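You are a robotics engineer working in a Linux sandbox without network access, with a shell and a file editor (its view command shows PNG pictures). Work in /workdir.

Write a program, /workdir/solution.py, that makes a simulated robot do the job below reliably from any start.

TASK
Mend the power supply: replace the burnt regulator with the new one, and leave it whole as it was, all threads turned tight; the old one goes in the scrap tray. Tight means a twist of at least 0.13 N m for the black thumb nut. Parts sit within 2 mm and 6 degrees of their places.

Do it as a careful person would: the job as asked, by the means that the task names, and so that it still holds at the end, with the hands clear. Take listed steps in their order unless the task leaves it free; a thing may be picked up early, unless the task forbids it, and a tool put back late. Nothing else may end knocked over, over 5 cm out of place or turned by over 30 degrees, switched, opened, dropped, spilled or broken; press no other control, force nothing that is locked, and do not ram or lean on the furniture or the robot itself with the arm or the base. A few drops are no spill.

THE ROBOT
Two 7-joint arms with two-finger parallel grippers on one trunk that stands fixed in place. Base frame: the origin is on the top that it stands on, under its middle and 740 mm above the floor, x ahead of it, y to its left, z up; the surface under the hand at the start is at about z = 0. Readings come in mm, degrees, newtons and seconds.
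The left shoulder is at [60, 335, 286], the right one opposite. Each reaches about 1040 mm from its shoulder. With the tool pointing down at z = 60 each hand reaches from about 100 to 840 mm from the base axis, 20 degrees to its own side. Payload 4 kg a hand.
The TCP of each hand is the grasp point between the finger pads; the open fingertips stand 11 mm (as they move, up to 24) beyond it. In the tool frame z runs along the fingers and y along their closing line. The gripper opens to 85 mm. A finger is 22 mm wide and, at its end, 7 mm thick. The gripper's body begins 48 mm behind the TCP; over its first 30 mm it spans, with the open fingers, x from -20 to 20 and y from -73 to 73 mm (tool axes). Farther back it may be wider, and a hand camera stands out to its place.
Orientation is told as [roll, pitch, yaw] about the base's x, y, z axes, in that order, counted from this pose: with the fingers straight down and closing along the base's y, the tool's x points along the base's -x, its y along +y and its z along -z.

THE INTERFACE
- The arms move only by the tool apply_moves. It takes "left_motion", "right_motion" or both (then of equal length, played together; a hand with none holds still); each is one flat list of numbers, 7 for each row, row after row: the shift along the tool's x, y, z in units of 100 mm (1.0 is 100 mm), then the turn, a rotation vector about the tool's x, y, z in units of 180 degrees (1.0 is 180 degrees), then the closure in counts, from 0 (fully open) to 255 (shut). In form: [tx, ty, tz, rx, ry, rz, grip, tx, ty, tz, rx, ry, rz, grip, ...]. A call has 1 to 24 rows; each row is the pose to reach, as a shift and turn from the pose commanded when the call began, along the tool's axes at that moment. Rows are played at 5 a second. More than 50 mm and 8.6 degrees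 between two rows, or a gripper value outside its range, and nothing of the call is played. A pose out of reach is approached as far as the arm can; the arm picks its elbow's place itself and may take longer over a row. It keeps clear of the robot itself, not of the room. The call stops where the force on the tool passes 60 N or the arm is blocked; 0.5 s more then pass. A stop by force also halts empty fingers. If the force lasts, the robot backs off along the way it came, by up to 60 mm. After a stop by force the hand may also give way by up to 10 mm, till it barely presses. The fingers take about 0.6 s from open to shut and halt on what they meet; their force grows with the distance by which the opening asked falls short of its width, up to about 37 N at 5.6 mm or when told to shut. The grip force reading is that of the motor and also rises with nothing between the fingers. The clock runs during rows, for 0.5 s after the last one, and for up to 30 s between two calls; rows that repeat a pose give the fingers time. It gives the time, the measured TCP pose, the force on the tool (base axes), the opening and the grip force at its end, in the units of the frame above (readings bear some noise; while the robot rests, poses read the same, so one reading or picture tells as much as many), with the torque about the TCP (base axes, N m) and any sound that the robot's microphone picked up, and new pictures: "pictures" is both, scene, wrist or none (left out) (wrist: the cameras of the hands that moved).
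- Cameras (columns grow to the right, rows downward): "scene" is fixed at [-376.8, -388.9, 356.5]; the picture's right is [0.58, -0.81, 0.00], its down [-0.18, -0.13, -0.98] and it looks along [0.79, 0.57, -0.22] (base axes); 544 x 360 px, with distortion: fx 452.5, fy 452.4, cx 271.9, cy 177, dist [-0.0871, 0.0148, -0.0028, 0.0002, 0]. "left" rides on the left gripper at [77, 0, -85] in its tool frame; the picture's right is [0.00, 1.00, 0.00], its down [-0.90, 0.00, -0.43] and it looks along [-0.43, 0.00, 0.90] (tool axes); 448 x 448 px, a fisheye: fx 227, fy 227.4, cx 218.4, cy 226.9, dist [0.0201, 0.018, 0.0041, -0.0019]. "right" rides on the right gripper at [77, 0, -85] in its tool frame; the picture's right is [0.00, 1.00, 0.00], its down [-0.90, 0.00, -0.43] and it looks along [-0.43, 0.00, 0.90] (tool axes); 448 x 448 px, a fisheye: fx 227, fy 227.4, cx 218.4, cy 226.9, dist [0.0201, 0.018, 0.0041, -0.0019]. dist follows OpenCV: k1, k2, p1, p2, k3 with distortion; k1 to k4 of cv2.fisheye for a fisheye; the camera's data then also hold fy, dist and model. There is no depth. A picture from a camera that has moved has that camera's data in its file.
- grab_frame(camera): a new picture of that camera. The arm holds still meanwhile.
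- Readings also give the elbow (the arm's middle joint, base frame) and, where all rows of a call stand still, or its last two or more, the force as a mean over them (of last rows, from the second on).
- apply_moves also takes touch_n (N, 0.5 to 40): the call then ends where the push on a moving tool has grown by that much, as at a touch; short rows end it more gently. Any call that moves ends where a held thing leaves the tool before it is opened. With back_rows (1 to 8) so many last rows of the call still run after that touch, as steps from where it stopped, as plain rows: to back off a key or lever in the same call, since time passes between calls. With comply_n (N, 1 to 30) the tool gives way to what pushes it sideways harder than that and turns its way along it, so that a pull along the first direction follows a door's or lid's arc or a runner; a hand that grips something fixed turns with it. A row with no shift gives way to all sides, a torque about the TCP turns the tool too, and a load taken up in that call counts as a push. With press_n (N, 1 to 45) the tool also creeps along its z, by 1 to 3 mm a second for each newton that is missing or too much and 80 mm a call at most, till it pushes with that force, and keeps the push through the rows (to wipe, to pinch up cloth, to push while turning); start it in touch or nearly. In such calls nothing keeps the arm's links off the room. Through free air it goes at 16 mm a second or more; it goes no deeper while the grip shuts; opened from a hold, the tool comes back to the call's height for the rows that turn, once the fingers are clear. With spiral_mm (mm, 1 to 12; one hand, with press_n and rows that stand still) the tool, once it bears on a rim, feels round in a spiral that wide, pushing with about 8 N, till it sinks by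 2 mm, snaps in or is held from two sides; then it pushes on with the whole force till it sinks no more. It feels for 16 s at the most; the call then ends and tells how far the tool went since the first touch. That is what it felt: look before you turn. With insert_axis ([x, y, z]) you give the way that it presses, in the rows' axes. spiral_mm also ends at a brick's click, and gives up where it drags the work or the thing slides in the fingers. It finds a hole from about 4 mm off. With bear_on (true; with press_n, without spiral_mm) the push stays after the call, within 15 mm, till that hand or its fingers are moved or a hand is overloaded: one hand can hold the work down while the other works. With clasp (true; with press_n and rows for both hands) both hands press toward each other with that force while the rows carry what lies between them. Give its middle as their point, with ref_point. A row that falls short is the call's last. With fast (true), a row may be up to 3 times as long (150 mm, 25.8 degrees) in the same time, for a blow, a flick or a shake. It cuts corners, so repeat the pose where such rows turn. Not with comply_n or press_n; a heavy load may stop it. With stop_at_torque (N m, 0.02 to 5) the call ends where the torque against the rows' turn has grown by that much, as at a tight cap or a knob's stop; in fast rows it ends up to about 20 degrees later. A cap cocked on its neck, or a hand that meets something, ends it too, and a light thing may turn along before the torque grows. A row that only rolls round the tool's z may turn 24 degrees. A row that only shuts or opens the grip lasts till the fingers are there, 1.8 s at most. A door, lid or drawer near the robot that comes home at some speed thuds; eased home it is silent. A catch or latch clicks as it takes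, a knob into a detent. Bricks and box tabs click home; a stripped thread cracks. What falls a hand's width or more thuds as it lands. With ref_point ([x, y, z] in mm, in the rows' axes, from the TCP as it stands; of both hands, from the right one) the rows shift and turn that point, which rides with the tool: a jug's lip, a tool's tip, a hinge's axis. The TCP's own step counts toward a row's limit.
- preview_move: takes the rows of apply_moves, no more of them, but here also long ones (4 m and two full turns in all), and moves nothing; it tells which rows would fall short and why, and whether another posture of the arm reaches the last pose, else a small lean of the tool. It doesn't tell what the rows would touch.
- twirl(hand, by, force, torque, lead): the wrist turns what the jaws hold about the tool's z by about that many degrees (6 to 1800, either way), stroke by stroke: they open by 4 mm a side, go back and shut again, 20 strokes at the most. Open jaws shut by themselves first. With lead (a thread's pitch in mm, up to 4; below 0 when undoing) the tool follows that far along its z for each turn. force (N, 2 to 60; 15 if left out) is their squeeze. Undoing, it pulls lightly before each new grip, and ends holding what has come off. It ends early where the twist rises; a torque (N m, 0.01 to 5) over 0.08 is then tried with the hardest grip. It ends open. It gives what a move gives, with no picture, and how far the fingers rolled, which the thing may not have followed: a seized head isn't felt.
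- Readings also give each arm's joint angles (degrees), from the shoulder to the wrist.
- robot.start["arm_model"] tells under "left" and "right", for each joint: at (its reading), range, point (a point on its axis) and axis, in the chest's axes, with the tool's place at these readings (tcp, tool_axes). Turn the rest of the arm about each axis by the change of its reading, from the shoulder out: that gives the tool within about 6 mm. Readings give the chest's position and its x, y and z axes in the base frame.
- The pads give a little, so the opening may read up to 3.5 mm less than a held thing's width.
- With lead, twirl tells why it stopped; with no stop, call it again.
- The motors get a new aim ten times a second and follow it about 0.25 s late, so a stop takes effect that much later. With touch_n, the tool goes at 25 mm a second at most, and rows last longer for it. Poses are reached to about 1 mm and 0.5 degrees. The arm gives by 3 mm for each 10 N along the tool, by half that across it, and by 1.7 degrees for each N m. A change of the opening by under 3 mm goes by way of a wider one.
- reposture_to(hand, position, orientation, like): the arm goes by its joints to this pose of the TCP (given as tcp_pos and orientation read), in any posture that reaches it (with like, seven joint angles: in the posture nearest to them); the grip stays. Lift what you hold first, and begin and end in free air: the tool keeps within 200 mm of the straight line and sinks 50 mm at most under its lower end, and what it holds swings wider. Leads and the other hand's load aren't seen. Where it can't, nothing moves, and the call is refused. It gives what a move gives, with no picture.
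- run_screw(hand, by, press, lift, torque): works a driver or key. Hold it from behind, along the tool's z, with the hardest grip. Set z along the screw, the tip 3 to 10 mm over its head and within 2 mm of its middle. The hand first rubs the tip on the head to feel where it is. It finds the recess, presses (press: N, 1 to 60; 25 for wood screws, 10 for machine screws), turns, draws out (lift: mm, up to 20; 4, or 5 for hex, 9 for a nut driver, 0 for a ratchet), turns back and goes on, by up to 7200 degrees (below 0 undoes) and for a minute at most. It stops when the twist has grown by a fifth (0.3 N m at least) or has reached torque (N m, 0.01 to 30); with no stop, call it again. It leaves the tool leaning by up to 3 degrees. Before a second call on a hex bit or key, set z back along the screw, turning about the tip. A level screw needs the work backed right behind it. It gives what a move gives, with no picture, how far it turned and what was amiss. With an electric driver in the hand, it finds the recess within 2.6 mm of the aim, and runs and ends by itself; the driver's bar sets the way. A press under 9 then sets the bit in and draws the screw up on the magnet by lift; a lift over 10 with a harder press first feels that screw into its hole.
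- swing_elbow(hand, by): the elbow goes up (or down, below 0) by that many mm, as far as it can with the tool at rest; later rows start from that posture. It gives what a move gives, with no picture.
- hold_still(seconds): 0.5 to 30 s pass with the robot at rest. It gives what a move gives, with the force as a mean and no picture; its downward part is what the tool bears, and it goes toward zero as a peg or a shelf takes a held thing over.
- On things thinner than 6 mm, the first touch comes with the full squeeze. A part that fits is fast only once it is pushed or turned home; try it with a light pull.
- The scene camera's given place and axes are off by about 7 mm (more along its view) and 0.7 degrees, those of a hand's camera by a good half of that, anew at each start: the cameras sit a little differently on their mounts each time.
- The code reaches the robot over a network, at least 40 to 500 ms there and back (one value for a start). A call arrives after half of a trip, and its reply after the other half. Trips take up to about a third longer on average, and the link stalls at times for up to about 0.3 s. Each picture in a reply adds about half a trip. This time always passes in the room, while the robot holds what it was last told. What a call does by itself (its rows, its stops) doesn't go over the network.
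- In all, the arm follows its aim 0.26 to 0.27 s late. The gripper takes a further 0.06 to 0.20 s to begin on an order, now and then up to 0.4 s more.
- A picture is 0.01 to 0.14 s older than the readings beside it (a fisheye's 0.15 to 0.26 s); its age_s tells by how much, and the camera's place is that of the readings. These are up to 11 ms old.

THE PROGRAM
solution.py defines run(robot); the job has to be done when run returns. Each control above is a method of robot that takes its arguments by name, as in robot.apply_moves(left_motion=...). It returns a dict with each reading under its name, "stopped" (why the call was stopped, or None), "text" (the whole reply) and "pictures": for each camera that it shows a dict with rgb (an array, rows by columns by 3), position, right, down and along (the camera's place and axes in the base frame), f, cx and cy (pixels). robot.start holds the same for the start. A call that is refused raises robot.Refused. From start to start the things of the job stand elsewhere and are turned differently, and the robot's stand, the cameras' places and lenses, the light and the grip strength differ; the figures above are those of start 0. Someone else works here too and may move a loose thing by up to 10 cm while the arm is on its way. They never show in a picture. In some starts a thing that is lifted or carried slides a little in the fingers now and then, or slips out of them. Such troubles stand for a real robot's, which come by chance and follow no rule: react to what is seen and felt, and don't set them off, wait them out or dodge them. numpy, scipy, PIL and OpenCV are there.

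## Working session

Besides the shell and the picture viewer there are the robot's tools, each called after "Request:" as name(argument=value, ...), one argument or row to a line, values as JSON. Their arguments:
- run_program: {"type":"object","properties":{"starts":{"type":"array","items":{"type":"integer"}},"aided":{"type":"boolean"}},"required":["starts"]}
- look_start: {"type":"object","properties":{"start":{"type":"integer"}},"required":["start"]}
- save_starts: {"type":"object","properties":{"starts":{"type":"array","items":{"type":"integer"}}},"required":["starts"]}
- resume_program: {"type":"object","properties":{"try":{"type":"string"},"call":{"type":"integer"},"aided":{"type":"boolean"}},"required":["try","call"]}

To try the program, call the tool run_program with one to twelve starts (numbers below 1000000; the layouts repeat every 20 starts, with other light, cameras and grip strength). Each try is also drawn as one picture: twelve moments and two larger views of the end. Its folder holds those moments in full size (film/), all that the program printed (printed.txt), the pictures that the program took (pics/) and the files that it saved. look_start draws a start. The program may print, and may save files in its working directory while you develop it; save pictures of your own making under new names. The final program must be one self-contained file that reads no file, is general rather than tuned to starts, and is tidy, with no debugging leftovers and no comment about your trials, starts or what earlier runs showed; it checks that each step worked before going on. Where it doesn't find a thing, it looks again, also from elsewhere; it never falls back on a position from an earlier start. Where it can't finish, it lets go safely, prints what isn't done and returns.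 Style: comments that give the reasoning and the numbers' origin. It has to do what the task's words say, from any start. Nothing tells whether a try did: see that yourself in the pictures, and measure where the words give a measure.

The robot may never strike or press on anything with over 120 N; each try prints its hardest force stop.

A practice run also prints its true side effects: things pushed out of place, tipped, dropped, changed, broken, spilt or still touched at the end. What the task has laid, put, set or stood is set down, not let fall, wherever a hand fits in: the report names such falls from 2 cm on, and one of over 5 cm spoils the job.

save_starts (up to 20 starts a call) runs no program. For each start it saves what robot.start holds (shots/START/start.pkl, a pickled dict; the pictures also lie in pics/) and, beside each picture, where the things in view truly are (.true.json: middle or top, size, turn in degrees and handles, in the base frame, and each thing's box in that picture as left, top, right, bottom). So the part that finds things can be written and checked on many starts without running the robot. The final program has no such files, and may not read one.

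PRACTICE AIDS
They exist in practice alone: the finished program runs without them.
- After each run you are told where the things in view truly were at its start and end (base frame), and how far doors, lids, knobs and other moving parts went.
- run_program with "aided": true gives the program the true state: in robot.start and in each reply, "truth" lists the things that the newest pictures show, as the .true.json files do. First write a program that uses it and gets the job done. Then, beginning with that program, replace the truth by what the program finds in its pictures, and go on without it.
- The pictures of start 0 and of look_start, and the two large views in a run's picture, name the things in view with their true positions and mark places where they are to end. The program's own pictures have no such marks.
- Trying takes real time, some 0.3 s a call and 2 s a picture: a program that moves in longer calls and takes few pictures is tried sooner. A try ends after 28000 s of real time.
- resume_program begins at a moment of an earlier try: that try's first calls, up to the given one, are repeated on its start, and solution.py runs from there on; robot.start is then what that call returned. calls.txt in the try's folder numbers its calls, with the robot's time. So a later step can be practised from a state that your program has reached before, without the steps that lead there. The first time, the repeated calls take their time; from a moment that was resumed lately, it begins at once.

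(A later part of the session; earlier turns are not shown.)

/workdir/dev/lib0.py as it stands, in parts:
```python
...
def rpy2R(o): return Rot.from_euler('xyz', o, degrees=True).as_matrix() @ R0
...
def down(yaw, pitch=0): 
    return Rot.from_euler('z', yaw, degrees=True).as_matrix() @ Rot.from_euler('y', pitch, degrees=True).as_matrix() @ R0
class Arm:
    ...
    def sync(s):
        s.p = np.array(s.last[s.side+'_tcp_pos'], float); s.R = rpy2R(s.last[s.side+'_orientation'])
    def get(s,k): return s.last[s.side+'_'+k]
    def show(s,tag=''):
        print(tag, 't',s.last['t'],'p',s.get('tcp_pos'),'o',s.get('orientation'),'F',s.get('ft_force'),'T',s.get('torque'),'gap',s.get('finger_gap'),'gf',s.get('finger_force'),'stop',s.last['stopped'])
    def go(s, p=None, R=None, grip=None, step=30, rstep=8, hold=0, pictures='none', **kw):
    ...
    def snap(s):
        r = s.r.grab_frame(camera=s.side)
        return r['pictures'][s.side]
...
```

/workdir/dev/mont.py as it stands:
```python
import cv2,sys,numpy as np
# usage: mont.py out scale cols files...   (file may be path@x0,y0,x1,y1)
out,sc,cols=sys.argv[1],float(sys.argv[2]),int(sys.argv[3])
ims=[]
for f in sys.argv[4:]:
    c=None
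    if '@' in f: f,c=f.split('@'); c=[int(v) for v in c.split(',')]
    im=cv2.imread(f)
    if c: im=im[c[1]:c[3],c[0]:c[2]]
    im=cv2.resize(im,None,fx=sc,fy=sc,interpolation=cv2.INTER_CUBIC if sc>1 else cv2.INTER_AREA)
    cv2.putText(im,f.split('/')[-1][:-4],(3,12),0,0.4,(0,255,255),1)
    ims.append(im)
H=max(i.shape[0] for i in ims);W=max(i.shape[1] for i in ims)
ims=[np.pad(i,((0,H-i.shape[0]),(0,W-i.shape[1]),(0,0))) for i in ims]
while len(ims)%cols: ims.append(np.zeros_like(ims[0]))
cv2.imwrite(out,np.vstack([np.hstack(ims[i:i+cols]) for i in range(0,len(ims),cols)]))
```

View /workdir/pics/a.png

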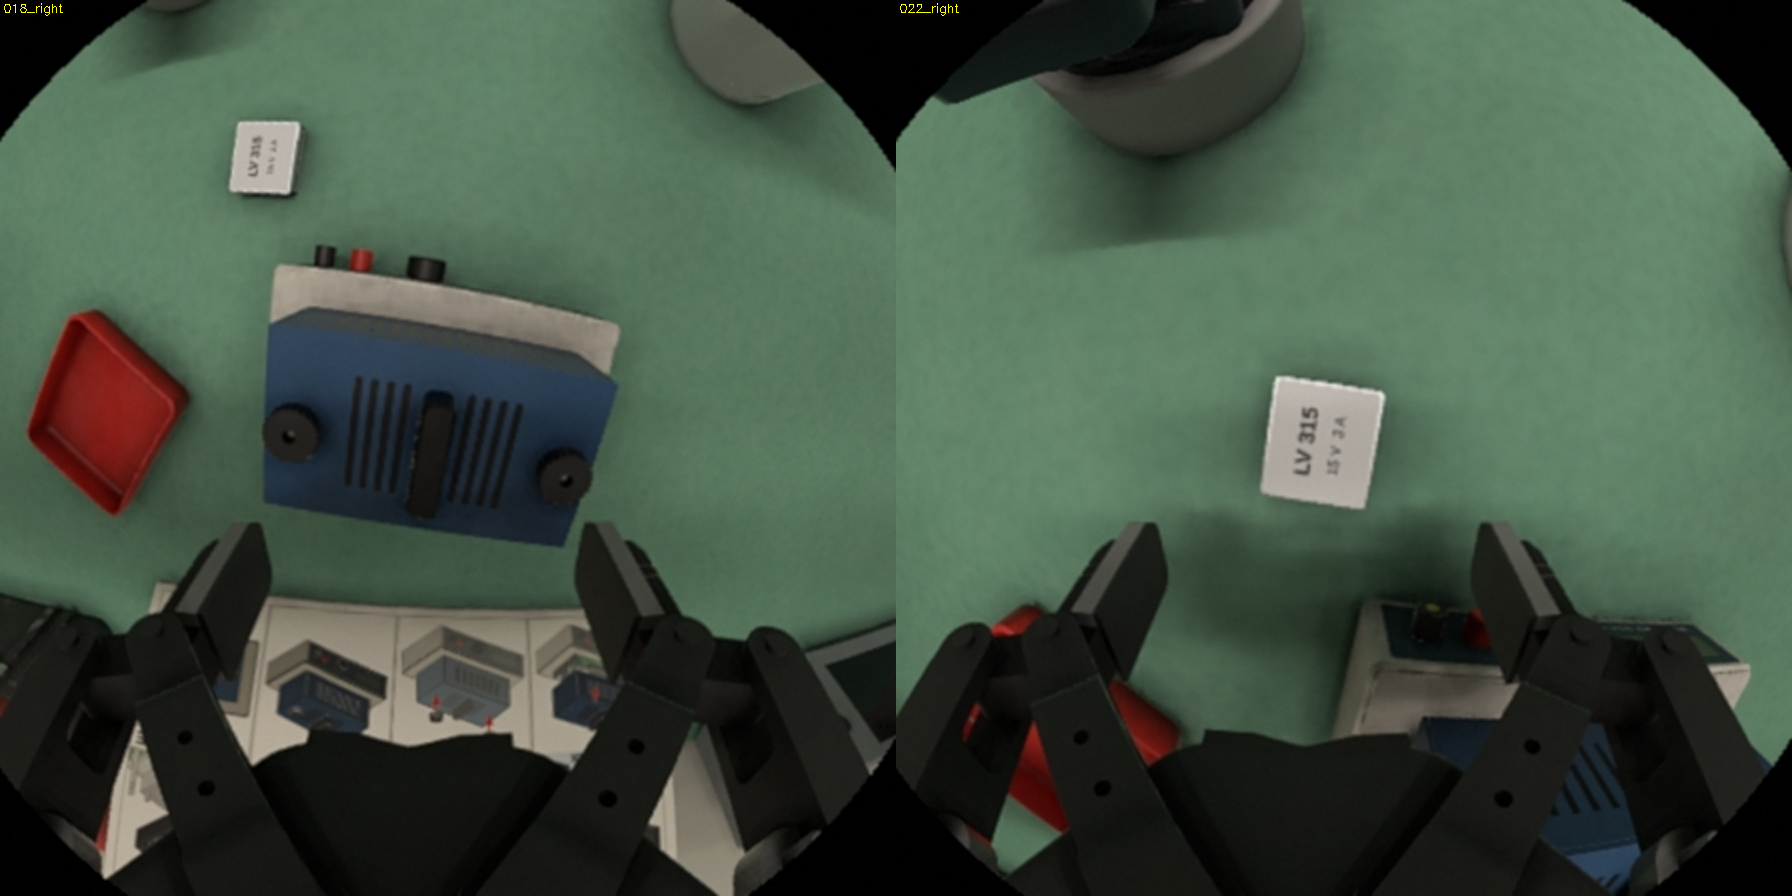

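```bash
cd /workdir; cat >> dev/lib0.py <<'EOF'
    def fine(s, p, R=None, n=3, tol=0.3, **kw):
        p=np.array(p,float); s.go(p,R,hold=1,**kw)
        for i in range(n):
            e=p-np.array(s.get('tcp_pos'))
            print('   err',e.round(2))
            if np.linalg.norm(e)<tol: break
            s.go(s.p+e,hold=1)
    def call(s,name,**kw):
        s.last=getattr(s.r,name)(hand=s.side,**kw); s.sync()
        print(name,kw,[l for l in s.last['text'].split('\n') if not l.startswith(('left_','right_','chest'))]); s.show()
        return s.last
def truth(r):
    for t in r.get('truth',[]):
        if not t['name'].startswith(('osc','tool','fifth','sixth','power supply leaf')): print('     T',{k:v for k,v in t.items() if k!='box'})
def cnt(gap): return int(round(np.clip((85-gap)/85*255,0,255)))
EOF
cat > dev/e2.py <<'EOF'
def run(robot):
    a = Arm(robot,'right')
    a.go([400,-150,200],down(-90)); a.show()
    for g in (0,60,100,140,180,220,255):
        a.go([400,-150,32],grip=g,hold=4); a.show(f'g{g}')
        if g in (0,140,255): a.snap()
        a.go([400,-150,5],step=2,touch_n=3); a.show('touch')
        a.last=robot.hold_still(seconds=0.5); a.show('still')
        a.go([400,-150,32])
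    a.go([400,-150,200],grip=cnt(40))
    a.go([281.3,96.6,200],down(-100)); a.show(); print(a.get('joint angles'))
    a.snap()
    a.fine([281.3,96.6,150]); a.snap()
    a.fine([281.3,96.6,129]); a.show(); a.snap()
    r=a.call('twirl',by=-720,lead=-1.0,force=25,torque=0.5); print(r.keys())
    r=robot.grab_frame(camera='right'); truth(r)
    r=a.call('twirl',by=-1800,lead=-1.0,force=15)
    r=robot.grab_frame(camera='right'); truth(r)
EOF
cat dev/lib0.py dev/e2.py > solution.py
```

```text
(no output)
```

Request:
run_program(
  starts=[0],
  aided=true,
)

```text
start 0: the program ran to its end; ended at 191 s after 49 calls; force stops 0; side effects: none; picture: runs/005_start0/film.png
truly, at the start (base frame, mm): power supply case middle [285.0, 149.0, 55.0], turned -100.0 degrees; regulator middle [160.0, 57.0, 7.0], turned 171.0 degrees; supply cover middle [290.0, 148.0, 84.0], turned -100.0 degrees; black thumb nut middle [299.0, 199.0, 109.0], turned -100.0 degrees; black thumb nut middle [282.0, 96.0, 109.0], turned -100.0 degrees; scrap tray top [307.0, -84.0, 4.0], turned -44.0 degrees; oscilloscope scale knob middle [574.0, 531.0, 115.0], turned to 0.0 degrees (shut 0.0, open 270.0); oscilloscope time knob middle [576.0, 489.0, 115.0], turned to 0.0 degrees (shut 0.0, open 270.0); oscilloscope level knob middle [575.0, 511.0, 72.0], turned to 0.0 degrees (shut 0.0, open 270.0); scrap tray middle [307.0, -84.0, 13.0], turned -44.0 degrees; fifth socket switch middle [756.0, 435.0, 337.0], turned to -7.0 degrees (shut -7.0, open 7.0); power supply leaflet middle [565.0, 116.0, 133.0], turned -93.0 degrees; sixth socket switch middle [756.0, 405.0, 337.0], turned to 7.0 degrees (shut -7.0, open 7.0); oscilloscope middle [644.0, 620.0, 80.0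], turned -87.0 degrees; oscilloscope power button middle [569.0, 741.0, 19.0], slid to -0.0 (shut 0.0, open 2.0); tool box lid middle [613.0, -380.0, 167.0], turned to -0.0 degrees (shut 0.0, open 105.0)
truly, at the end (base frame, mm): power supply case middle [285.0, 149.0, 55.0], turned -100.0 degrees; regulator middle [160.0, 57.0, 7.0], turned 171.0 degrees; supply cover middle [290.0, 148.0, 84.0], turned -100.0 degrees; black thumb nut middle [299.0, 199.0, 109.0], turned -100.0 degrees; black thumb nut middle [282.0, 96.0, 112.0], turned -91.0 degrees; scrap tray top [307.0, -84.0, 4.0], turned -44.0 degrees; scrap tray middle [307.0, -84.0, 13.0], turned -44.0 degrees; oscilloscope scale knob middle [574.0, 531.0, 115.0], turned to 0.0 degrees (shut 0.0, open 270.0); oscilloscope time knob middle [576.0, 489.0, 115.0], turned to 0.0 degrees (shut 0.0, open 270.0); oscilloscope level knob middle [575.0, 511.0, 72.0], turned to 0.0 degrees (shut 0.0, open 270.0); power supply leaflet middle [565.0, 116.0, 133.0], turned -93.0 degrees; oscilloscope middle [644.0, 620.0, 80.0], turned -87.0 degrees
truly, parts that move: oscilloscope scale knob turns from 0 (shut) to 270 (open) degrees: 0 at the start, 0 to 0 on the way, 0 at the end; oscilloscope time knob turns from 0 (shut) to 270 (open) degrees: 0 at the start, 0 to 0 on the way, 0 at the end; oscilloscope level knob turns from 0 (shut) to 270 (open) degrees: 0 at the start, 0 to 0 on the way, 0 at the end; fifth socket switch turns from -7 (shut) to 7 (open) degrees: -7 at the start, -7 to -7 on the way, -7 at the end; sixth socket switch turns from -7 (shut) to 7 (open) degrees: 7 at the start, 7 to 7 on the way, 7 at the end; oscilloscope power button slides from 0 (shut) to 2 (open) mm: -0 at the start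, -0 to -0 on the way, -0 at the end; tool box lid turns from 0 (shut) to 105 (open) degrees: -0 at the start, -0 to -0 on the way, -0 at the end
', 'left_finger_force', 'left_joint angles', 'left_elbow', 'right_tcp_pos', 'right_orientation', 'right_ft_force', 'right_mean force', 'right_torque', 'right_finger_gap', 'right_finger_force', 'right_joint angles', 'right_elbow', 'chest position', 'chest axes', 'fingers rolled', 'strokes', 'truth', 'pictures'])
     T {'name': 'power supply case', 'centre': [285.0, 149.0, 55.0], 'size': [172.0, 124.0, 110.0], 'yaw': -100.0, 'tilt': 0, 'foot_top_z': [0.0, 110.0]}
     T {'name': 'regulator', 'centre': [160.0, 57.0, 7.0], 'size': [40.0, 36.0, 14.0], 'yaw': 171.0, 'tilt': 0, 'foot_top_z': [0.0, 14.0]}
     T {'name': 'supply cover', 'centre': [290.0, 148.0, 84.0], 'size': [132.0, 76.0, 72.0], 'yaw': -100.0, 'tilt': 0, 'foot_top_z': [48.0, 120.0]}
     T {'name': 'black thumb nut', 'centre': [299.0, 199.0, 109.0], 'size': [22.0, 22.0, 12.0], 'yaw': -100.0, 'tilt': 0, 'foot_top_z': [103.0, 115.0]}
     T {'name': 'black thumb nut', 'centre': [282.0, 96.0, 111.0], 'size': [22.0, 22.0, 12.0], 'yaw': -100.0, 'tilt': 0, 'foot_top_z': [105.0, 117.0]}
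     T {'name': 'scrap tray', 'top': [307.0, -84.0, 4.0], 'size': [114.0, 94.0], 'yaw': -44.0}
     T {'name': 'scrap tray', 'centre': [307.0, -84.0, 13.0], 'size': [120.0, 100.0, 26.0], 'yaw': -44.0, 'tilt': 0, 'foot_top_z': [0.0, 26.0]}
twirl {'by': -1800, 'lead': -1.0, 'force': 15} ['t: 190.4', 'fingers rolled: -730.0', 'strokes: 5']
 t 190.4 p [281.3, 96.1, 130.9] o [-0.8, -0.2, 89.7] F [-0.7, -0.2, -0.4] T [0.03, 0.01, -0.02] gap 33.9 gf 0.0 stop None
     T {'name': 'power supply case', 'centre': [285.0, 149.0, 55.0], 'size': [172.0, 124.0, 110.0], 'yaw': -100.0, 'tilt': 0, 'foot_top_z': [0.0, 110.0]}
     T {'name': 'regulator', 'centre': [160.0, 57.0, 7.0], 'size': [40.0, 36.0, 14.0], 'yaw': 171.0, 'tilt': 0, 'foot_top_z': [0.0, 14.0]}
     T {'name': 'supply cover', 'centre': [290.0, 148.0, 84.0], 'size': [132.0, 76.0, 72.0], 'yaw': -100.0, 'tilt': 0, 'foot_top_z': [48.0, 120.0]}
     T {'name': 'black thumb nut', 'centre': [299.0, 199.0, 109.0], 'size': [22.0, 22.0, 12.0], 'yaw': -100.0, 'tilt': 0, 'foot_top_z': [103.0, 115.0]}
     T {'name': 'black thumb nut', 'centre': [282.0, 96.0, 112.0], 'size': [22.0, 22.0, 12.0], 'yaw': -91.0, 'tilt': 0, 'foot_top_z': [106.0, 118.0]}
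     T {'name': 'scrap tray', 'top': [307.0, -84.0, 4.0], 'size': [114.0, 94.0], 'yaw': -44.0}
     T {'name': 'scrap tray', 'centre': [307.0, -84.0, 13.0], 'size': [120.0, 100.0, 26.0], 'yaw': -44.0, 'tilt': 0, 'foot_top_z': [0.0, 26.0]}
```

```bash
cd /workdir; grep -v "     T " runs/005_start0/printed.txt | cut -c1-260; tail -12 runs/005_start0/calls.txt; ls runs/005_start0/pics
```

```text
 t 3.1 p [399.7, -149.7, 200.6] o [0.0, 0.0, -90.1] F [0.7, -0.6, -0.4] T [-0.02, 0.02, -0.02] gap 85.2 gf 0.0 stop None
g0 t 5.7 p [401.5, -149.8, 32.8] o [0.0, 0.0, -90.0] F [0.0, 0.4, -0.2] T [-0.02, 0.02, -0.05] gap 85.2 gf 0.0 stop None
touch t 9.0 p [400.4, -150.2, 11.0] o [0.0, 0.0, -89.9] F [0.7, 0.4, 0.8] T [0.01, 0.03, 0.04] gap 85.2 gf 0.5 stop stopped in row 13 (right hand): the force on the tool changed by as much as was asked; the commanded pose now lies on the row's line, as far alo
still t 10.1 p [399.7, -149.3, 10.9] o [0.0, 0.0, -89.9] F [-0.8, 0.6, -0.1] T [-0.01, -0.01, -0.03] gap 85.2 gf 0.1 stop None
g60 t 13.1 p [399.1, -148.7, 30.5] o [0.0, 0.0, -90.0] F [0.1, 0.8, 0.9] T [0.03, -0.02, 0.04] gap 64.9 gf 0.0 stop None
touch t 15.6 p [399.6, -149.5, 17.7] o [0.0, 0.0, -90.0] F [0.9, -1.5, 0.9] T [-0.02, 0.02, 0.0] gap 64.9 gf 0.0 stop stopped in row 9 (right hand): the force on the tool changed by as much as was asked; the commanded pose now lies on the row's line, as far al
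still t 16.7 p [399.5, -149.4, 17.7] o [0.0, 0.0, -89.9] F [0.2, -0.6, 0.9] T [-0.02, 0.03, 0.01] gap 64.9 gf 0.1 stop None
g100 t 19.3 p [400.2, -149.9, 32.7] o [0.0, 0.0, -90.0] F [0.5, 0.1, -0.4] T [-0.03, 0.02, 0.0] gap 52.3 gf 0.1 stop None
touch t 21.5 p [399.9, -150.9, 20.5] o [0.0, 0.0, -90.0] F [-0.2, 0.5, 0.0] T [0.01, -0.01, 0.01] gap 52.3 gf 0.5 stop stopped in row 8 (right hand): the force on the tool changed by as much as was asked; the commanded pose now lies on the row's line, as far a
still t 22.6 p [399.9, -150.9, 20.6] o [0.0, 0.0, -90.0] F [0.2, -0.7, 0.1] T [0.03, 0.02, 0.0] gap 52.3 gf 0.0 stop None
g140 t 25.4 p [399.3, -151.0, 32.0] o [0.1, 0.0, -90.0] F [-0.9, 0.6, -0.5] T [-0.01, 0.0, -0.04] gap 38.5 gf 0.0 stop None
touch t 27.6 p [400.4, -149.3, 22.7] o [0.0, 0.0, -90.0] F [0.1, -0.6, 1.0] T [-0.01, -0.02, 0.02] gap 38.5 gf 0.0 stop stopped in row 7 (right hand): the force on the tool changed by as much as was asked; the commanded pose now lies on the row's line, as far 
still t 28.7 p [400.5, -149.1, 22.7] o [0.0, 0.0, -90.0] F [0.3, 0.2, -0.3] T [-0.03, 0.0, 0.01] gap 38.5 gf 0.4 stop None
g180 t 31.3 p [399.9, -149.4, 33.1] o [0.1, 0.1, -90.0] F [-0.3, 0.0, -0.5] T [0.0, -0.01, 0.02] gap 25.2 gf 0.0 stop None
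touch t 33.2 p [400.1, -150.1, 23.9] o [0.0, 0.0, -90.0] F [-0.8, -0.5, 0.3] T [-0.03, 0.01, 0.03] gap 25.2 gf 0.3 stop stopped in row 6 (right hand): the force on the tool changed by as much as was asked; the commanded pose now lies on the row's line, as far 
still t 34.3 p [400.1, -150.0, 23.9] o [0.1, 0.0, -89.9] F [-0.6, 0.2, -0.1] T [0.01, 0.02, 0.02] gap 25.2 gf 0.4 stop None
g220 t 37.0 p [400.2, -150.7, 33.4] o [0.1, 0.1, -89.9] F [-0.2, -0.3, 0.5] T [-0.02, -0.02, 0.0] gap 11.3 gf 0.1 stop None
touch t 38.7 p [400.4, -150.1, 24.3] o [0.1, 0.0, -89.9] F [0.2, -0.6, 0.9] T [0.0, 0.02, 0.01] gap 11.3 gf 0.0 stop stopped in row 6 (right hand): the force on the tool changed by as much as was asked; the commanded pose now lies on the row's line, as far alo
still t 39.8 p [400.3, -149.9, 24.3] o [0.1, 0.0, -89.9] F [-0.2, 0.1, 0.2] T [0.0, -0.01, -0.04] gap 11.3 gf 0.0 stop None
g255 t 42.6 p [398.7, -151.0, 31.6] o [0.1, 0.1, -89.9] F [0.2, -0.7, 1.1] T [-0.01, 0.02, 0.01] gap 0.1 gf 27.7 stop None
touch t 44.6 p [399.2, -148.7, 23.9] o [0.1, 0.0, -89.9] F [-0.1, 0.4, -0.1] T [0.0, 0.02, -0.04] gap 0.1 gf 27.9 stop stopped in row 6 (right hand): the force on the tool changed by as much as was asked; the commanded pose now lies on the row's line, as far a
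still t 45.8 p [399.1, -148.7, 23.9] o [0.1, 0.1, -89.9] F [0.2, -1.0, 0.0] T [-0.03, -0.01, -0.02] gap 0.1 gf 27.5 stop None
 t 51.9 p [283.3, 95.6, 201.5] o [-0.2, -0.1, -100.1] F [-0.5, -1.1, -0.1] T [-0.02, 0.01, 0.01] gap 39.9 gf 0.2 stop None
[68.5, 28.7, 10.0, 88.8, -5.6, 63.2, 22.7]
   err [ 0.  -0.7 -0.3]
   err [ 0.4  0.6 -0.3]
   err [-0.8  0.1  0.9]
   err [-2.8 -0.6 -0.1]
   err [1.2 0.9 0.1]
   err [0.3 0.2 0. ]
 t 61.3 p [280.9, 96.4, 129.1] o [-0.2, -0.1, -100.0] F [0.2, -0.4, -0.5] T [0.03, 0.01, 0.02] gap 39.9 gf 0.1 stop None
twirl {'by': -720, 'lead': -1.0, 'force': 25, 'torque': 0.5} ['t: 122.3', 'fingers rolled: -720.0', 'strokes: 5']
 t 122.3 p [281.3, 96.6, 129.8] o [-0.5, 0.1, 79.7] F [-0.9, 0.4, -0.1] T [0.02, 0.01, 0.01] gap 32.9 gf 0.1 stop None
dict_keys(['stopped', 'text', 't', 'left_tcp_pos', 'left_orientation', 'left_ft_force', 'left_mean force', 'left_torque', 'left_finger_gap', 'left_finger_force', 'left_joint angles', 'left_elbow', 'right_tcp_pos', 'right_orientation', 'right_ft_force', 'right_
twirl {'by': -1800, 'lead': -1.0, 'force': 15} ['t: 190.4', 'fingers rolled: -730.0', 'strokes: 5']
 t 190.4 p [281.3, 96.1, 130.9] o [-0.8, -0.2, 89.7] F [-0.7, -0.2, -0.4] T [0.03, 0.01, -0.02] gap 33.9 gf 0.0 stop None
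38 56.1 s apply_moves
39 57.1 s apply_moves
40 57.2 s grab_frame
41 58.2 s apply_moves
42 59.2 s apply_moves
43 60.3 s apply_moves
44 61.3 s apply_moves
45 61.4 s grab_frame
46 122.3 s twirl
47 122.3 s grab_frame
48 190.4 s twirl
49 190.4 s grab_frame
000_left.json
000_left.png
000_right.json
000_right.png
000_scene.json
000_scene.png
004_right.json
004_right.png
020_right.json
020_right.png
036_right.json
036_right.png
044_right.json
044_right.png
050_right.json
050_right.png
055_right.json
055_right.png
058_right.json
058_right.png
061_right.json
061_right.png
```

```bash
cd /workdir; ls -la --time-style=full-iso runs/005_start0 | head; stat -c %y solution.py; grep -m1 "stopped in row" runs/005_start0/printed.txt | cut -c150-; python3 dev/mont.py pics/a.png 1.3 3 runs/005_start0/pics/0{20,44,50,55,58,61}_right.png
```

```text
total 1192
drwxr-xr-x 4 agent agent    4096 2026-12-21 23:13:57.927840918 +0000 .
drwxr-xr-x 6 agent agent    4096 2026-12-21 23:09:08.099840918 +0000 ..
-rw-r--r-- 1 agent agent    1042 1970-01-01 00:00:00.000000000 +0000 calls.txt
drwxr-xr-x 2 agent agent    4096 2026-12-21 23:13:57.903840918 +0000 film
-rw-r--r-- 1 agent agent 1183803 1970-01-01 00:00:00.000000000 +0000 film.png
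drwxr-xr-x 2 agent agent    4096 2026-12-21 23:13:38.749150500 +0000 pics
-rw-r--r-- 1 agent agent    7109 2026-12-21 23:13:38.759840918 +0000 printed.txt
-rw-r--r-- 1 agent agent    3862 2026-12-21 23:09:08.109086897 +0000 solution.py
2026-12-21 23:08:40.575840918 +0000
he force on the tool changed by as much as was asked; the commanded pose now lies on the row's line, as far along as the tool got
```

View /workdir/pics/a.png

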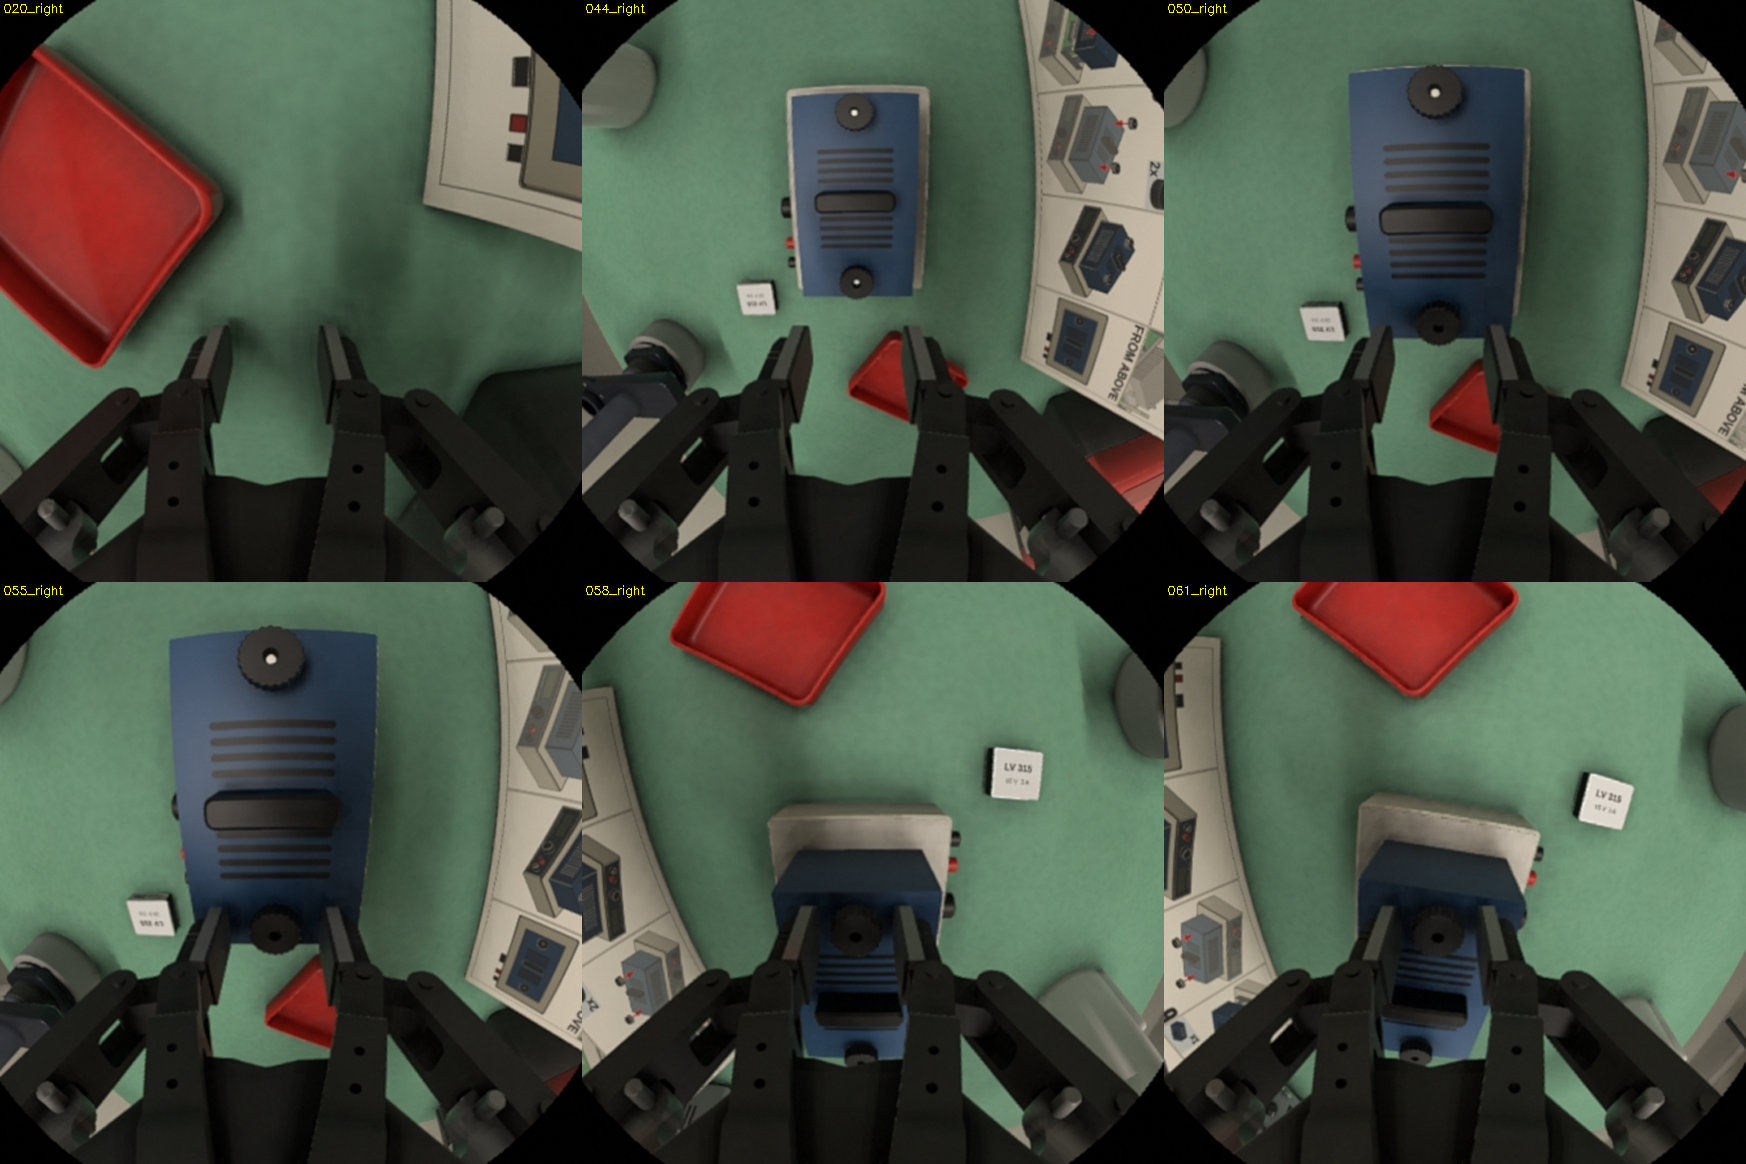

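```bash
cd /workdir; cat >> dev/lib0.py <<'EOF'
def rows(a, rr, **kw):
    a.last=a.r.apply_moves(**{a.side+'_motion':[float(x) for r in rr for x in r]}, **kw)
    return a.last
def roll(a, ang, grip, dz=0, pre=None, **kw):
    n=int(np.ceil(abs(ang)/23.9)); rr=[[0,0,0,0,0,0,grip]]
    rr+=[[0,0,dz*i/n/100,0,0,ang*i/n/180,grip] for i in range(1,n+1)]
    rows(a,rr,**kw); a.grip=grip
    if a.last['stopped']: a.sync()
    else:
        a.p=a.p+a.R[:,2]*dz; a.R=a.R@Rot.from_euler('z',ang,degrees=True).as_matrix()
    a.show(f'roll {ang}'); print('    J',a.get('joint angles'),a.last.get(a.side+" joints allow a turn about the tool's z of"))
EOF
cat > dev/e3.py <<'EOF'
def run(robot):
    a = Arm(robot,'right')
    a.go([281.5,96.3,200],down(-100),grip=cnt(36),step=45); a.show()
    def err(tag): print(tag,a.last['t'],(np.array(a.get('tcp_pos'))-a.p).round(2),a.get('orientation'))
    for i in range(4): a.go(); err('zero')
    for i in range(5): a.go(a.p+[0.1,0,0]); err('0.1')
    for i in range(5): a.go(a.p+[0,0.5,0]); err('0.5')
    for i in range(5): a.go(a.p+[0,-0.5,0]); err('-0.5')
    for i in range(6): a.go(a.p+[0,0,-3]); err('z3')
    j=a.get('joint angles')[6]
    roll(a,j+165,cnt(36))
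    a.go([281.5,96.3,129],hold=1); err('at')
    for k in range(2):
        roll(a,-330,255)
        try:
            roll(a,330,cnt(36),dz=-0.7)
        except robot.Refused as e:
            print('refused',e); roll(a,330,cnt(36))
    r=robot.grab_frame(camera='right'); truth(r)
EOF
cat dev/lib0.py dev/e3.py > solution.py
```

```text
(no output)
```

Request:
run_program(
  starts=[0],
  aided=true,
)

```text
start 0: the program ran to its end; ended at 52 s after 33 calls; force stops 0; side effects: none; picture: runs/006_start0/film.png
truly, at the start (base frame, mm): power supply case middle [285.0, 149.0, 55.0], turned -100.0 degrees; regulator middle [160.0, 57.0, 7.0], turned 171.0 degrees; supply cover middle [290.0, 148.0, 84.0], turned -100.0 degrees; black thumb nut middle [299.0, 199.0, 109.0], turned -100.0 degrees; black thumb nut middle [282.0, 96.0, 109.0], turned -100.0 degrees; scrap tray top [307.0, -84.0, 4.0], turned -44.0 degrees; oscilloscope scale knob middle [574.0, 531.0, 115.0], turned to 0.0 degrees (shut 0.0, open 270.0); oscilloscope time knob middle [576.0, 489.0, 115.0], turned to 0.0 degrees (shut 0.0, open 270.0); oscilloscope level knob middle [575.0, 511.0, 72.0], turned to 0.0 degrees (shut 0.0, open 270.0); scrap tray middle [307.0, -84.0, 13.0], turned -44.0 degrees; fifth socket switch middle [756.0, 435.0, 337.0], turned to -7.0 degrees (shut -7.0, open 7.0); power supply leaflet middle [565.0, 116.0, 133.0], turned -93.0 degrees; sixth socket switch middle [756.0, 405.0, 337.0], turned to 7.0 degrees (shut -7.0, open 7.0); oscilloscope middle [644.0, 620.0, 80.0], turned -87.0 degrees; oscilloscope power button middle [569.0, 741.0, 19.0], slid to -0.0 (shut 0.0, open 2.0); tool box lid middle [613.0, -380.0, 167.0],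 turned to -0.0 degrees (shut 0.0, open 105.0)
truly, at the end (base frame, mm): power supply case middle [285.0, 148.0, 55.0], turned -100.0 degrees; regulator middle [160.0, 57.0, 7.0], turned 171.0 degrees; supply cover middle [291.0, 147.0, 84.0], turned -100.0 degrees; black thumb nut middle [299.0, 199.0, 109.0], turned -100.0 degrees; black thumb nut middle [282.0, 96.0, 110.0], turned -159.0 degrees; scrap tray top [307.0, -84.0, 4.0], turned -44.0 degrees; scrap tray middle [307.0, -84.0, 13.0], turned -44.0 degrees; oscilloscope scale knob middle [574.0, 531.0, 115.0], turned to 0.0 degrees (shut 0.0, open 270.0); oscilloscope time knob middle [576.0, 489.0, 115.0], turned to 0.0 degrees (shut 0.0, open 270.0); oscilloscope level knob middle [575.0, 511.0, 72.0], turned to 0.0 degrees (shut 0.0, open 270.0); power supply leaflet middle [565.0, 116.0, 133.0], turned -93.0 degrees; oscilloscope middle [644.0, 620.0, 80.0], turned -87.0 degrees
truly, parts that move: oscilloscope scale knob turns from 0 (shut) to 270 (open) degrees: 0 at the start, 0 to 0 on the way, 0 at the end; oscilloscope time knob turns from 0 (shut) to 270 (open) degrees: 0 at the start, 0 to 0 on the way, 0 at the end; oscilloscope level knob turns from 0 (shut) to 270 (open) degrees: 0 at the start, 0 to 0 on the way, 0 at the end; fifth socket switch turns from -7 (shut) to 7 (open) degrees: -7 at the start, -7 to -7 on the way, -7 at the end; sixth socket switch turns from -7 (shut) to 7 (open) degrees: 7 at the start, 7 to 7 on the way, 7 at the end; oscilloscope power button slides from 0 (shut) to 2 (open) mm: -0 at the start, -0 to -0 on the way, -0 at the end; tool box lid turns from 0 (shut) to 105 (open) degrees: -0 at the start, -0 to -0 on the way, -0 at the end
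[-0.4  0.4  0.1] [-0.2, 0.1, -100.0]
-0.5 16.3 [-0.2  1.   0.3] [-0.2, 0.1, -100.0]
-0.5 17.1 [-0.2  1.5  0.2] [-0.2, 0.1, -100.0]
-0.5 18.0 [-0.8 -0.4  0.1] [-0.2, 0.1, -100.0]
-0.5 18.8 [-0.8  0.2  0.2] [-0.2, 0.1, -100.0]
z3 19.6 [-0.8  0.5 -0.3] [-0.2, 0.1, -100.0]
z3 20.4 [-0.6  0.7 -0.8] [-0.2, 0.1, -100.0]
z3 21.4 [-1.   0.3 -0.8] [-0.2, 0.1, -100.0]
z3 22.2 [-0.6  0.6  0.1] [-0.2, 0.1, -100.0]
z3 23.1 [-0.9  0.9 -0.3] [-0.2, 0.1, -100.0]
z3 23.9 [-1.1 -0.6  0.4] [-0.2, 0.1, -100.0]
roll 189.4 t 27.5 p [282.2, 96.9, 182.4] o [-0.3, -0.1, 70.7] F [-0.3, -0.2, 0.5] T [-0.02, 0.05, -0.02] gap 36.4 gf 0.1 stop None
    J [104.9, 53.7, 84.1, 92.2, -53.6, 83.7, -125.9] [50.0, -360.0]
at 28.7 [-0.1  0.3 -0.3] [0.0, 0.1, 70.5]
roll -330 t 34.5 p [281.8, 96.4, 129.8] o [0.0, -0.1, 40.8] F [-1.1, 0.9, -0.2] T [0.02, -0.07, 0.01] gap 21.8 gf 36.7 stop None
    J [25.5, 55.6, -71.0, 93.2, 55.0, 72.6, 113.6] [360.0, -70.0]
roll 330 t 40.0 p [281.5, 96.5, 129.9] o [-0.3, -0.1, 70.5] F [0.0, 0.1, -1.2] T [-0.01, -0.02, 0.03] gap 36.9 gf 0.0 stop None
    J [103.6, 55.2, 77.3, 96.4, -55.6, 75.6, -125.0] [50.0, -360.0]
roll -330 t 45.8 p [281.4, 95.9, 130.7] o [0.1, -0.3, 40.9] F [-1.9, 2.0, 2.4] T [0.06, 0.07, -0.04] gap 22.3 gf 36.3 stop None
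    J [25.0, 56.6, -72.9, 93.5, 56.4, 73.7, 112.5] [360.0, -70.0]
roll 330 t 51.5 p [282.2, 96.7, 130.5] o [-0.2, 0.1, 70.4] F [0.0, -0.5, 0.6] T [-0.02, -0.01, -0.04] gap 36.4 gf 0.0 stop None
    J [103.9, 57.3, 80.2, 96.1, -57.6, 78.4, -123.7] [50.0, -360.0]
     T {'name': 'power supply case', 'centre': [285.0, 148.0, 55.0], 'size': [172.0, 124.0, 110.0], 'yaw': -100.0, 'tilt': 0, 'foot_top_z': [0.0, 110.0]}
     T {'name': 'regulator', 'centre': [160.0, 57.0, 7.0], 'size': [40.0, 36.0, 14.0], 'yaw': 171.0, 'tilt': 0, 'foot_top_z': [0.0, 14.0]}
     T {'name': 'supply cover', 'centre': [291.0, 147.0, 84.0], 'size': [132.0, 76.0, 72.0], 'yaw': -100.0, 'tilt': 0, 'foot_top_z': [48.0, 120.0]}
     T {'name': 'black thumb nut', 'centre': [299.0, 199.0, 109.0], 'size': [22.0, 22.0, 12.0], 'yaw': -100.0, 'tilt': 0, 'foot_top_z': [103.0, 115.0]}
     T {'name': 'black thumb nut', 'centre': [282.0, 96.0, 110.0], 'size': [22.0, 22.0, 12.0], 'yaw': -159.0, 'tilt': 0, 'foot_top_z': [104.0, 116.0]}
     T {'name': 'scrap tray', 'top': [307.0, -84.0, 4.0], 'size': [114.0, 94.0], 'yaw': -44.0}
     T {'name': 'scrap tray', 'centre': [307.0, -84.0, 13.0], 'size': [120.0, 100.0, 26.0], 'yaw': -44.0, 'tilt': 0, 'foot_top_z': [0.0, 26.0]}
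```

```bash
cd /workdir; cat runs/006_start0/printed.txt | cut -c1-260 | head -60
```

```text
 t 3.3 p [282.0, 98.0, 199.6] o [-0.1, 0.1, -100.2] F [-0.9, 0.3, -0.4] T [-0.01, -0.02, -0.02] gap 36.4 gf 0.0 stop None
zero 4.1 [ 0.1  0.9 -0.4] [-0.2, 0.1, -100.1]
zero 4.9 [ 0.1  0.9 -0.4] [-0.2, 0.1, -100.0]
zero 5.7 [ 0.1  0.9 -0.4] [-0.2, 0.1, -100.0]
zero 6.6 [ 0.1  0.9 -0.4] [-0.2, 0.1, -100.0]
0.1 7.4 [ 0.   0.9 -0.4] [-0.2, 0.1, -100.0]
0.1 8.2 [-0.1  0.9  0.5] [-0.2, 0.1, -100.0]
0.1 9.0 [-0.2  0.9  0.5] [-0.2, 0.1, -100.0]
0.1 9.8 [ 0.3  0.1 -0.6] [-0.2, 0.1, -100.0]
0.1 10.6 [ 0.2  0.1 -0.6] [-0.2, 0.1, -100.0]
0.5 11.4 [ 0.2 -0.4 -0.6] [-0.2, 0.1, -100.0]
0.5 12.3 [-0.4  0.  -0.5] [-0.2, 0.1, -100.0]
0.5 13.1 [0.2 0.3 0.5] [-0.2, 0.1, -100.0]
0.5 13.9 [ 0.1 -0.3  0.5] [-0.2, 0.1, -100.0]
0.5 14.7 [0.5 0.7 0.6] [-0.2, 0.1, -100.0]
-0.5 15.5 [-0.4  0.4  0.1] [-0.2, 0.1, -100.0]
-0.5 16.3 [-0.2  1.   0.3] [-0.2, 0.1, -100.0]
-0.5 17.1 [-0.2  1.5  0.2] [-0.2, 0.1, -100.0]
-0.5 18.0 [-0.8 -0.4  0.1] [-0.2, 0.1, -100.0]
-0.5 18.8 [-0.8  0.2  0.2] [-0.2, 0.1, -100.0]
z3 19.6 [-0.8  0.5 -0.3] [-0.2, 0.1, -100.0]
z3 20.4 [-0.6  0.7 -0.8] [-0.2, 0.1, -100.0]
z3 21.4 [-1.   0.3 -0.8] [-0.2, 0.1, -100.0]
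z3 22.2 [-0.6  0.6  0.1] [-0.2, 0.1, -100.0]
z3 23.1 [-0.9  0.9 -0.3] [-0.2, 0.1, -100.0]
z3 23.9 [-1.1 -0.6  0.4] [-0.2, 0.1, -100.0]
roll 189.4 t 27.5 p [282.2, 96.9, 182.4] o [-0.3, -0.1, 70.7] F [-0.3, -0.2, 0.5] T [-0.02, 0.05, -0.02] gap 36.4 gf 0.1 stop None
    J [104.9, 53.7, 84.1, 92.2, -53.6, 83.7, -125.9] [50.0, -360.0]
at 28.7 [-0.1  0.3 -0.3] [0.0, 0.1, 70.5]
roll -330 t 34.5 p [281.8, 96.4, 129.8] o [0.0, -0.1, 40.8] F [-1.1, 0.9, -0.2] T [0.02, -0.07, 0.01] gap 21.8 gf 36.7 stop None
    J [25.5, 55.6, -71.0, 93.2, 55.0, 72.6, 113.6] [360.0, -70.0]
roll 330 t 40.0 p [281.5, 96.5, 129.9] o [-0.3, -0.1, 70.5] F [0.0, 0.1, -1.2] T [-0.01, -0.02, 0.03] gap 36.9 gf 0.0 stop None
    J [103.6, 55.2, 77.3, 96.4, -55.6, 75.6, -125.0] [50.0, -360.0]
roll -330 t 45.8 p [281.4, 95.9, 130.7] o [0.1, -0.3, 40.9] F [-1.9, 2.0, 2.4] T [0.06, 0.07, -0.04] gap 22.3 gf 36.3 stop None
    J [25.0, 56.6, -72.9, 93.5, 56.4, 73.7, 112.5] [360.0, -70.0]
roll 330 t 51.5 p [282.2, 96.7, 130.5] o [-0.2, 0.1, 70.4] F [0.0, -0.5, 0.6] T [-0.02, -0.01, -0.04] gap 36.4 gf 0.0 stop None
    J [103.9, 57.3, 80.2, 96.1, -57.6, 78.4, -123.7] [50.0, -360.0]
     T {'name': 'power supply case', 'centre': [285.0, 148.0, 55.0], 'size': [172.0, 124.0, 110.0], 'yaw': -100.0, 'tilt': 0, 'foot_top_z': [0.0, 110.0]}
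     T {'name': 'regulator', 'centre': [160.0, 57.0, 7.0], 'size': [40.0, 36.0, 14.0], 'yaw': 171.0, 'tilt': 0, 'foot_top_z': [0.0, 14.0]}
     T {'name': 'supply cover', 'centre': [291.0, 147.0, 84.0], 'size': [132.0, 76.0, 72.0], 'yaw': -100.0, 'tilt': 0, 'foot_top_z': [48.0, 120.0]}
     T {'name': 'black thumb nut', 'centre': [299.0, 199.0, 109.0], 'size': [22.0, 22.0, 12.0], 'yaw': -100.0, 'tilt': 0, 'foot_top_z': [103.0, 115.0]}
     T {'name': 'black thumb nut', 'centre': [282.0, 96.0, 110.0], 'size': [22.0, 22.0, 12.0], 'yaw': -159.0, 'tilt': 0, 'foot_top_z': [104.0, 116.0]}
     T {'name': 'scrap tray', 'top': [307.0, -84.0, 4.0], 'size': [114.0, 94.0], 'yaw': -44.0}
     T {'name': 'scrap tray', 'centre': [307.0, -84.0, 13.0], 'size': [120.0, 100.0, 26.0], 'yaw': -44.0, 'tilt': 0, 'foot_top_z': [0.0, 26.0]}
```

```bash
cd /workdir; cat >> dev/lib0.py <<'EOF'
def undo(a, first=0):
    for k in range(first,16):
        roll(a,-330,255,dz=-0.7)
        p=a.p.copy(); R=a.R.copy(); z0=a.get('tcp_pos')[2]
        rows(a,[[0,0,-0.02,0,0,0,255]]*3); a.p=a.p+[0,0,2]
        print(k,'pull dz',round(a.get('tcp_pos')[2]-z0,2),'F',a.get('mean force'))
        if a.get('mean force')[2]>-2.0:
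            rows(a,[[0,0,-0.02,0,0,0,255]]*3); a.p=a.p+[0,0,2]
            print(k,'pull2 dz',round(a.get('tcp_pos')[2]-z0,2),'F',a.get('mean force'))
            if a.get('mean force')[2]>-2.0: return True
        a.go(p)
        roll(a,330,cnt(34))
def setdown(a,xy,z,gap):
    a.go([a.p[0],a.p[1],200],step=20); a.go([xy[0],xy[1],200]); a.snap()
    a.go([xy[0],xy[1],z+8]); a.go([xy[0],xy[1],z-8],step=2,touch_n=3); a.show('setdown')
    a.go(grip=cnt(gap)); a.go([xy[0],xy[1],100]); r=a.r.grab_frame(camera=a.side); truth(r)
    a.go([xy[0],xy[1],200])
EOF
cat > dev/e4.py <<'EOF'
def run(robot):
    a = Arm(robot,'right')
    a.p=np.array([281.5,96.3,130.4]); a.R=rpy2R([0,0,70.5]); a.grip=cnt(36)
    undo(a,2)
    a.go(a.p+[0,0,15]); r=robot.grab_frame(camera='right'); truth(r)
    setdown(a,[400,20],26,36)
    roll(a,330,cnt(36))
    a.go([299.4,198.7,200]); a.go([299.4,198.7,129],hold=1); a.show()
    undo(a)
    a.go(a.p+[0,0,15]); r=robot.grab_frame(camera='right'); truth(r)
    setdown(a,[400,70],26,36)
    roll(a,140,cnt(36))
    a.go([290.4,147.5,200],down(-100)); a.snap()
    a.go()
EOF
cat dev/lib0.py dev/e4.py > solution.py
```

```text
(no output)
```

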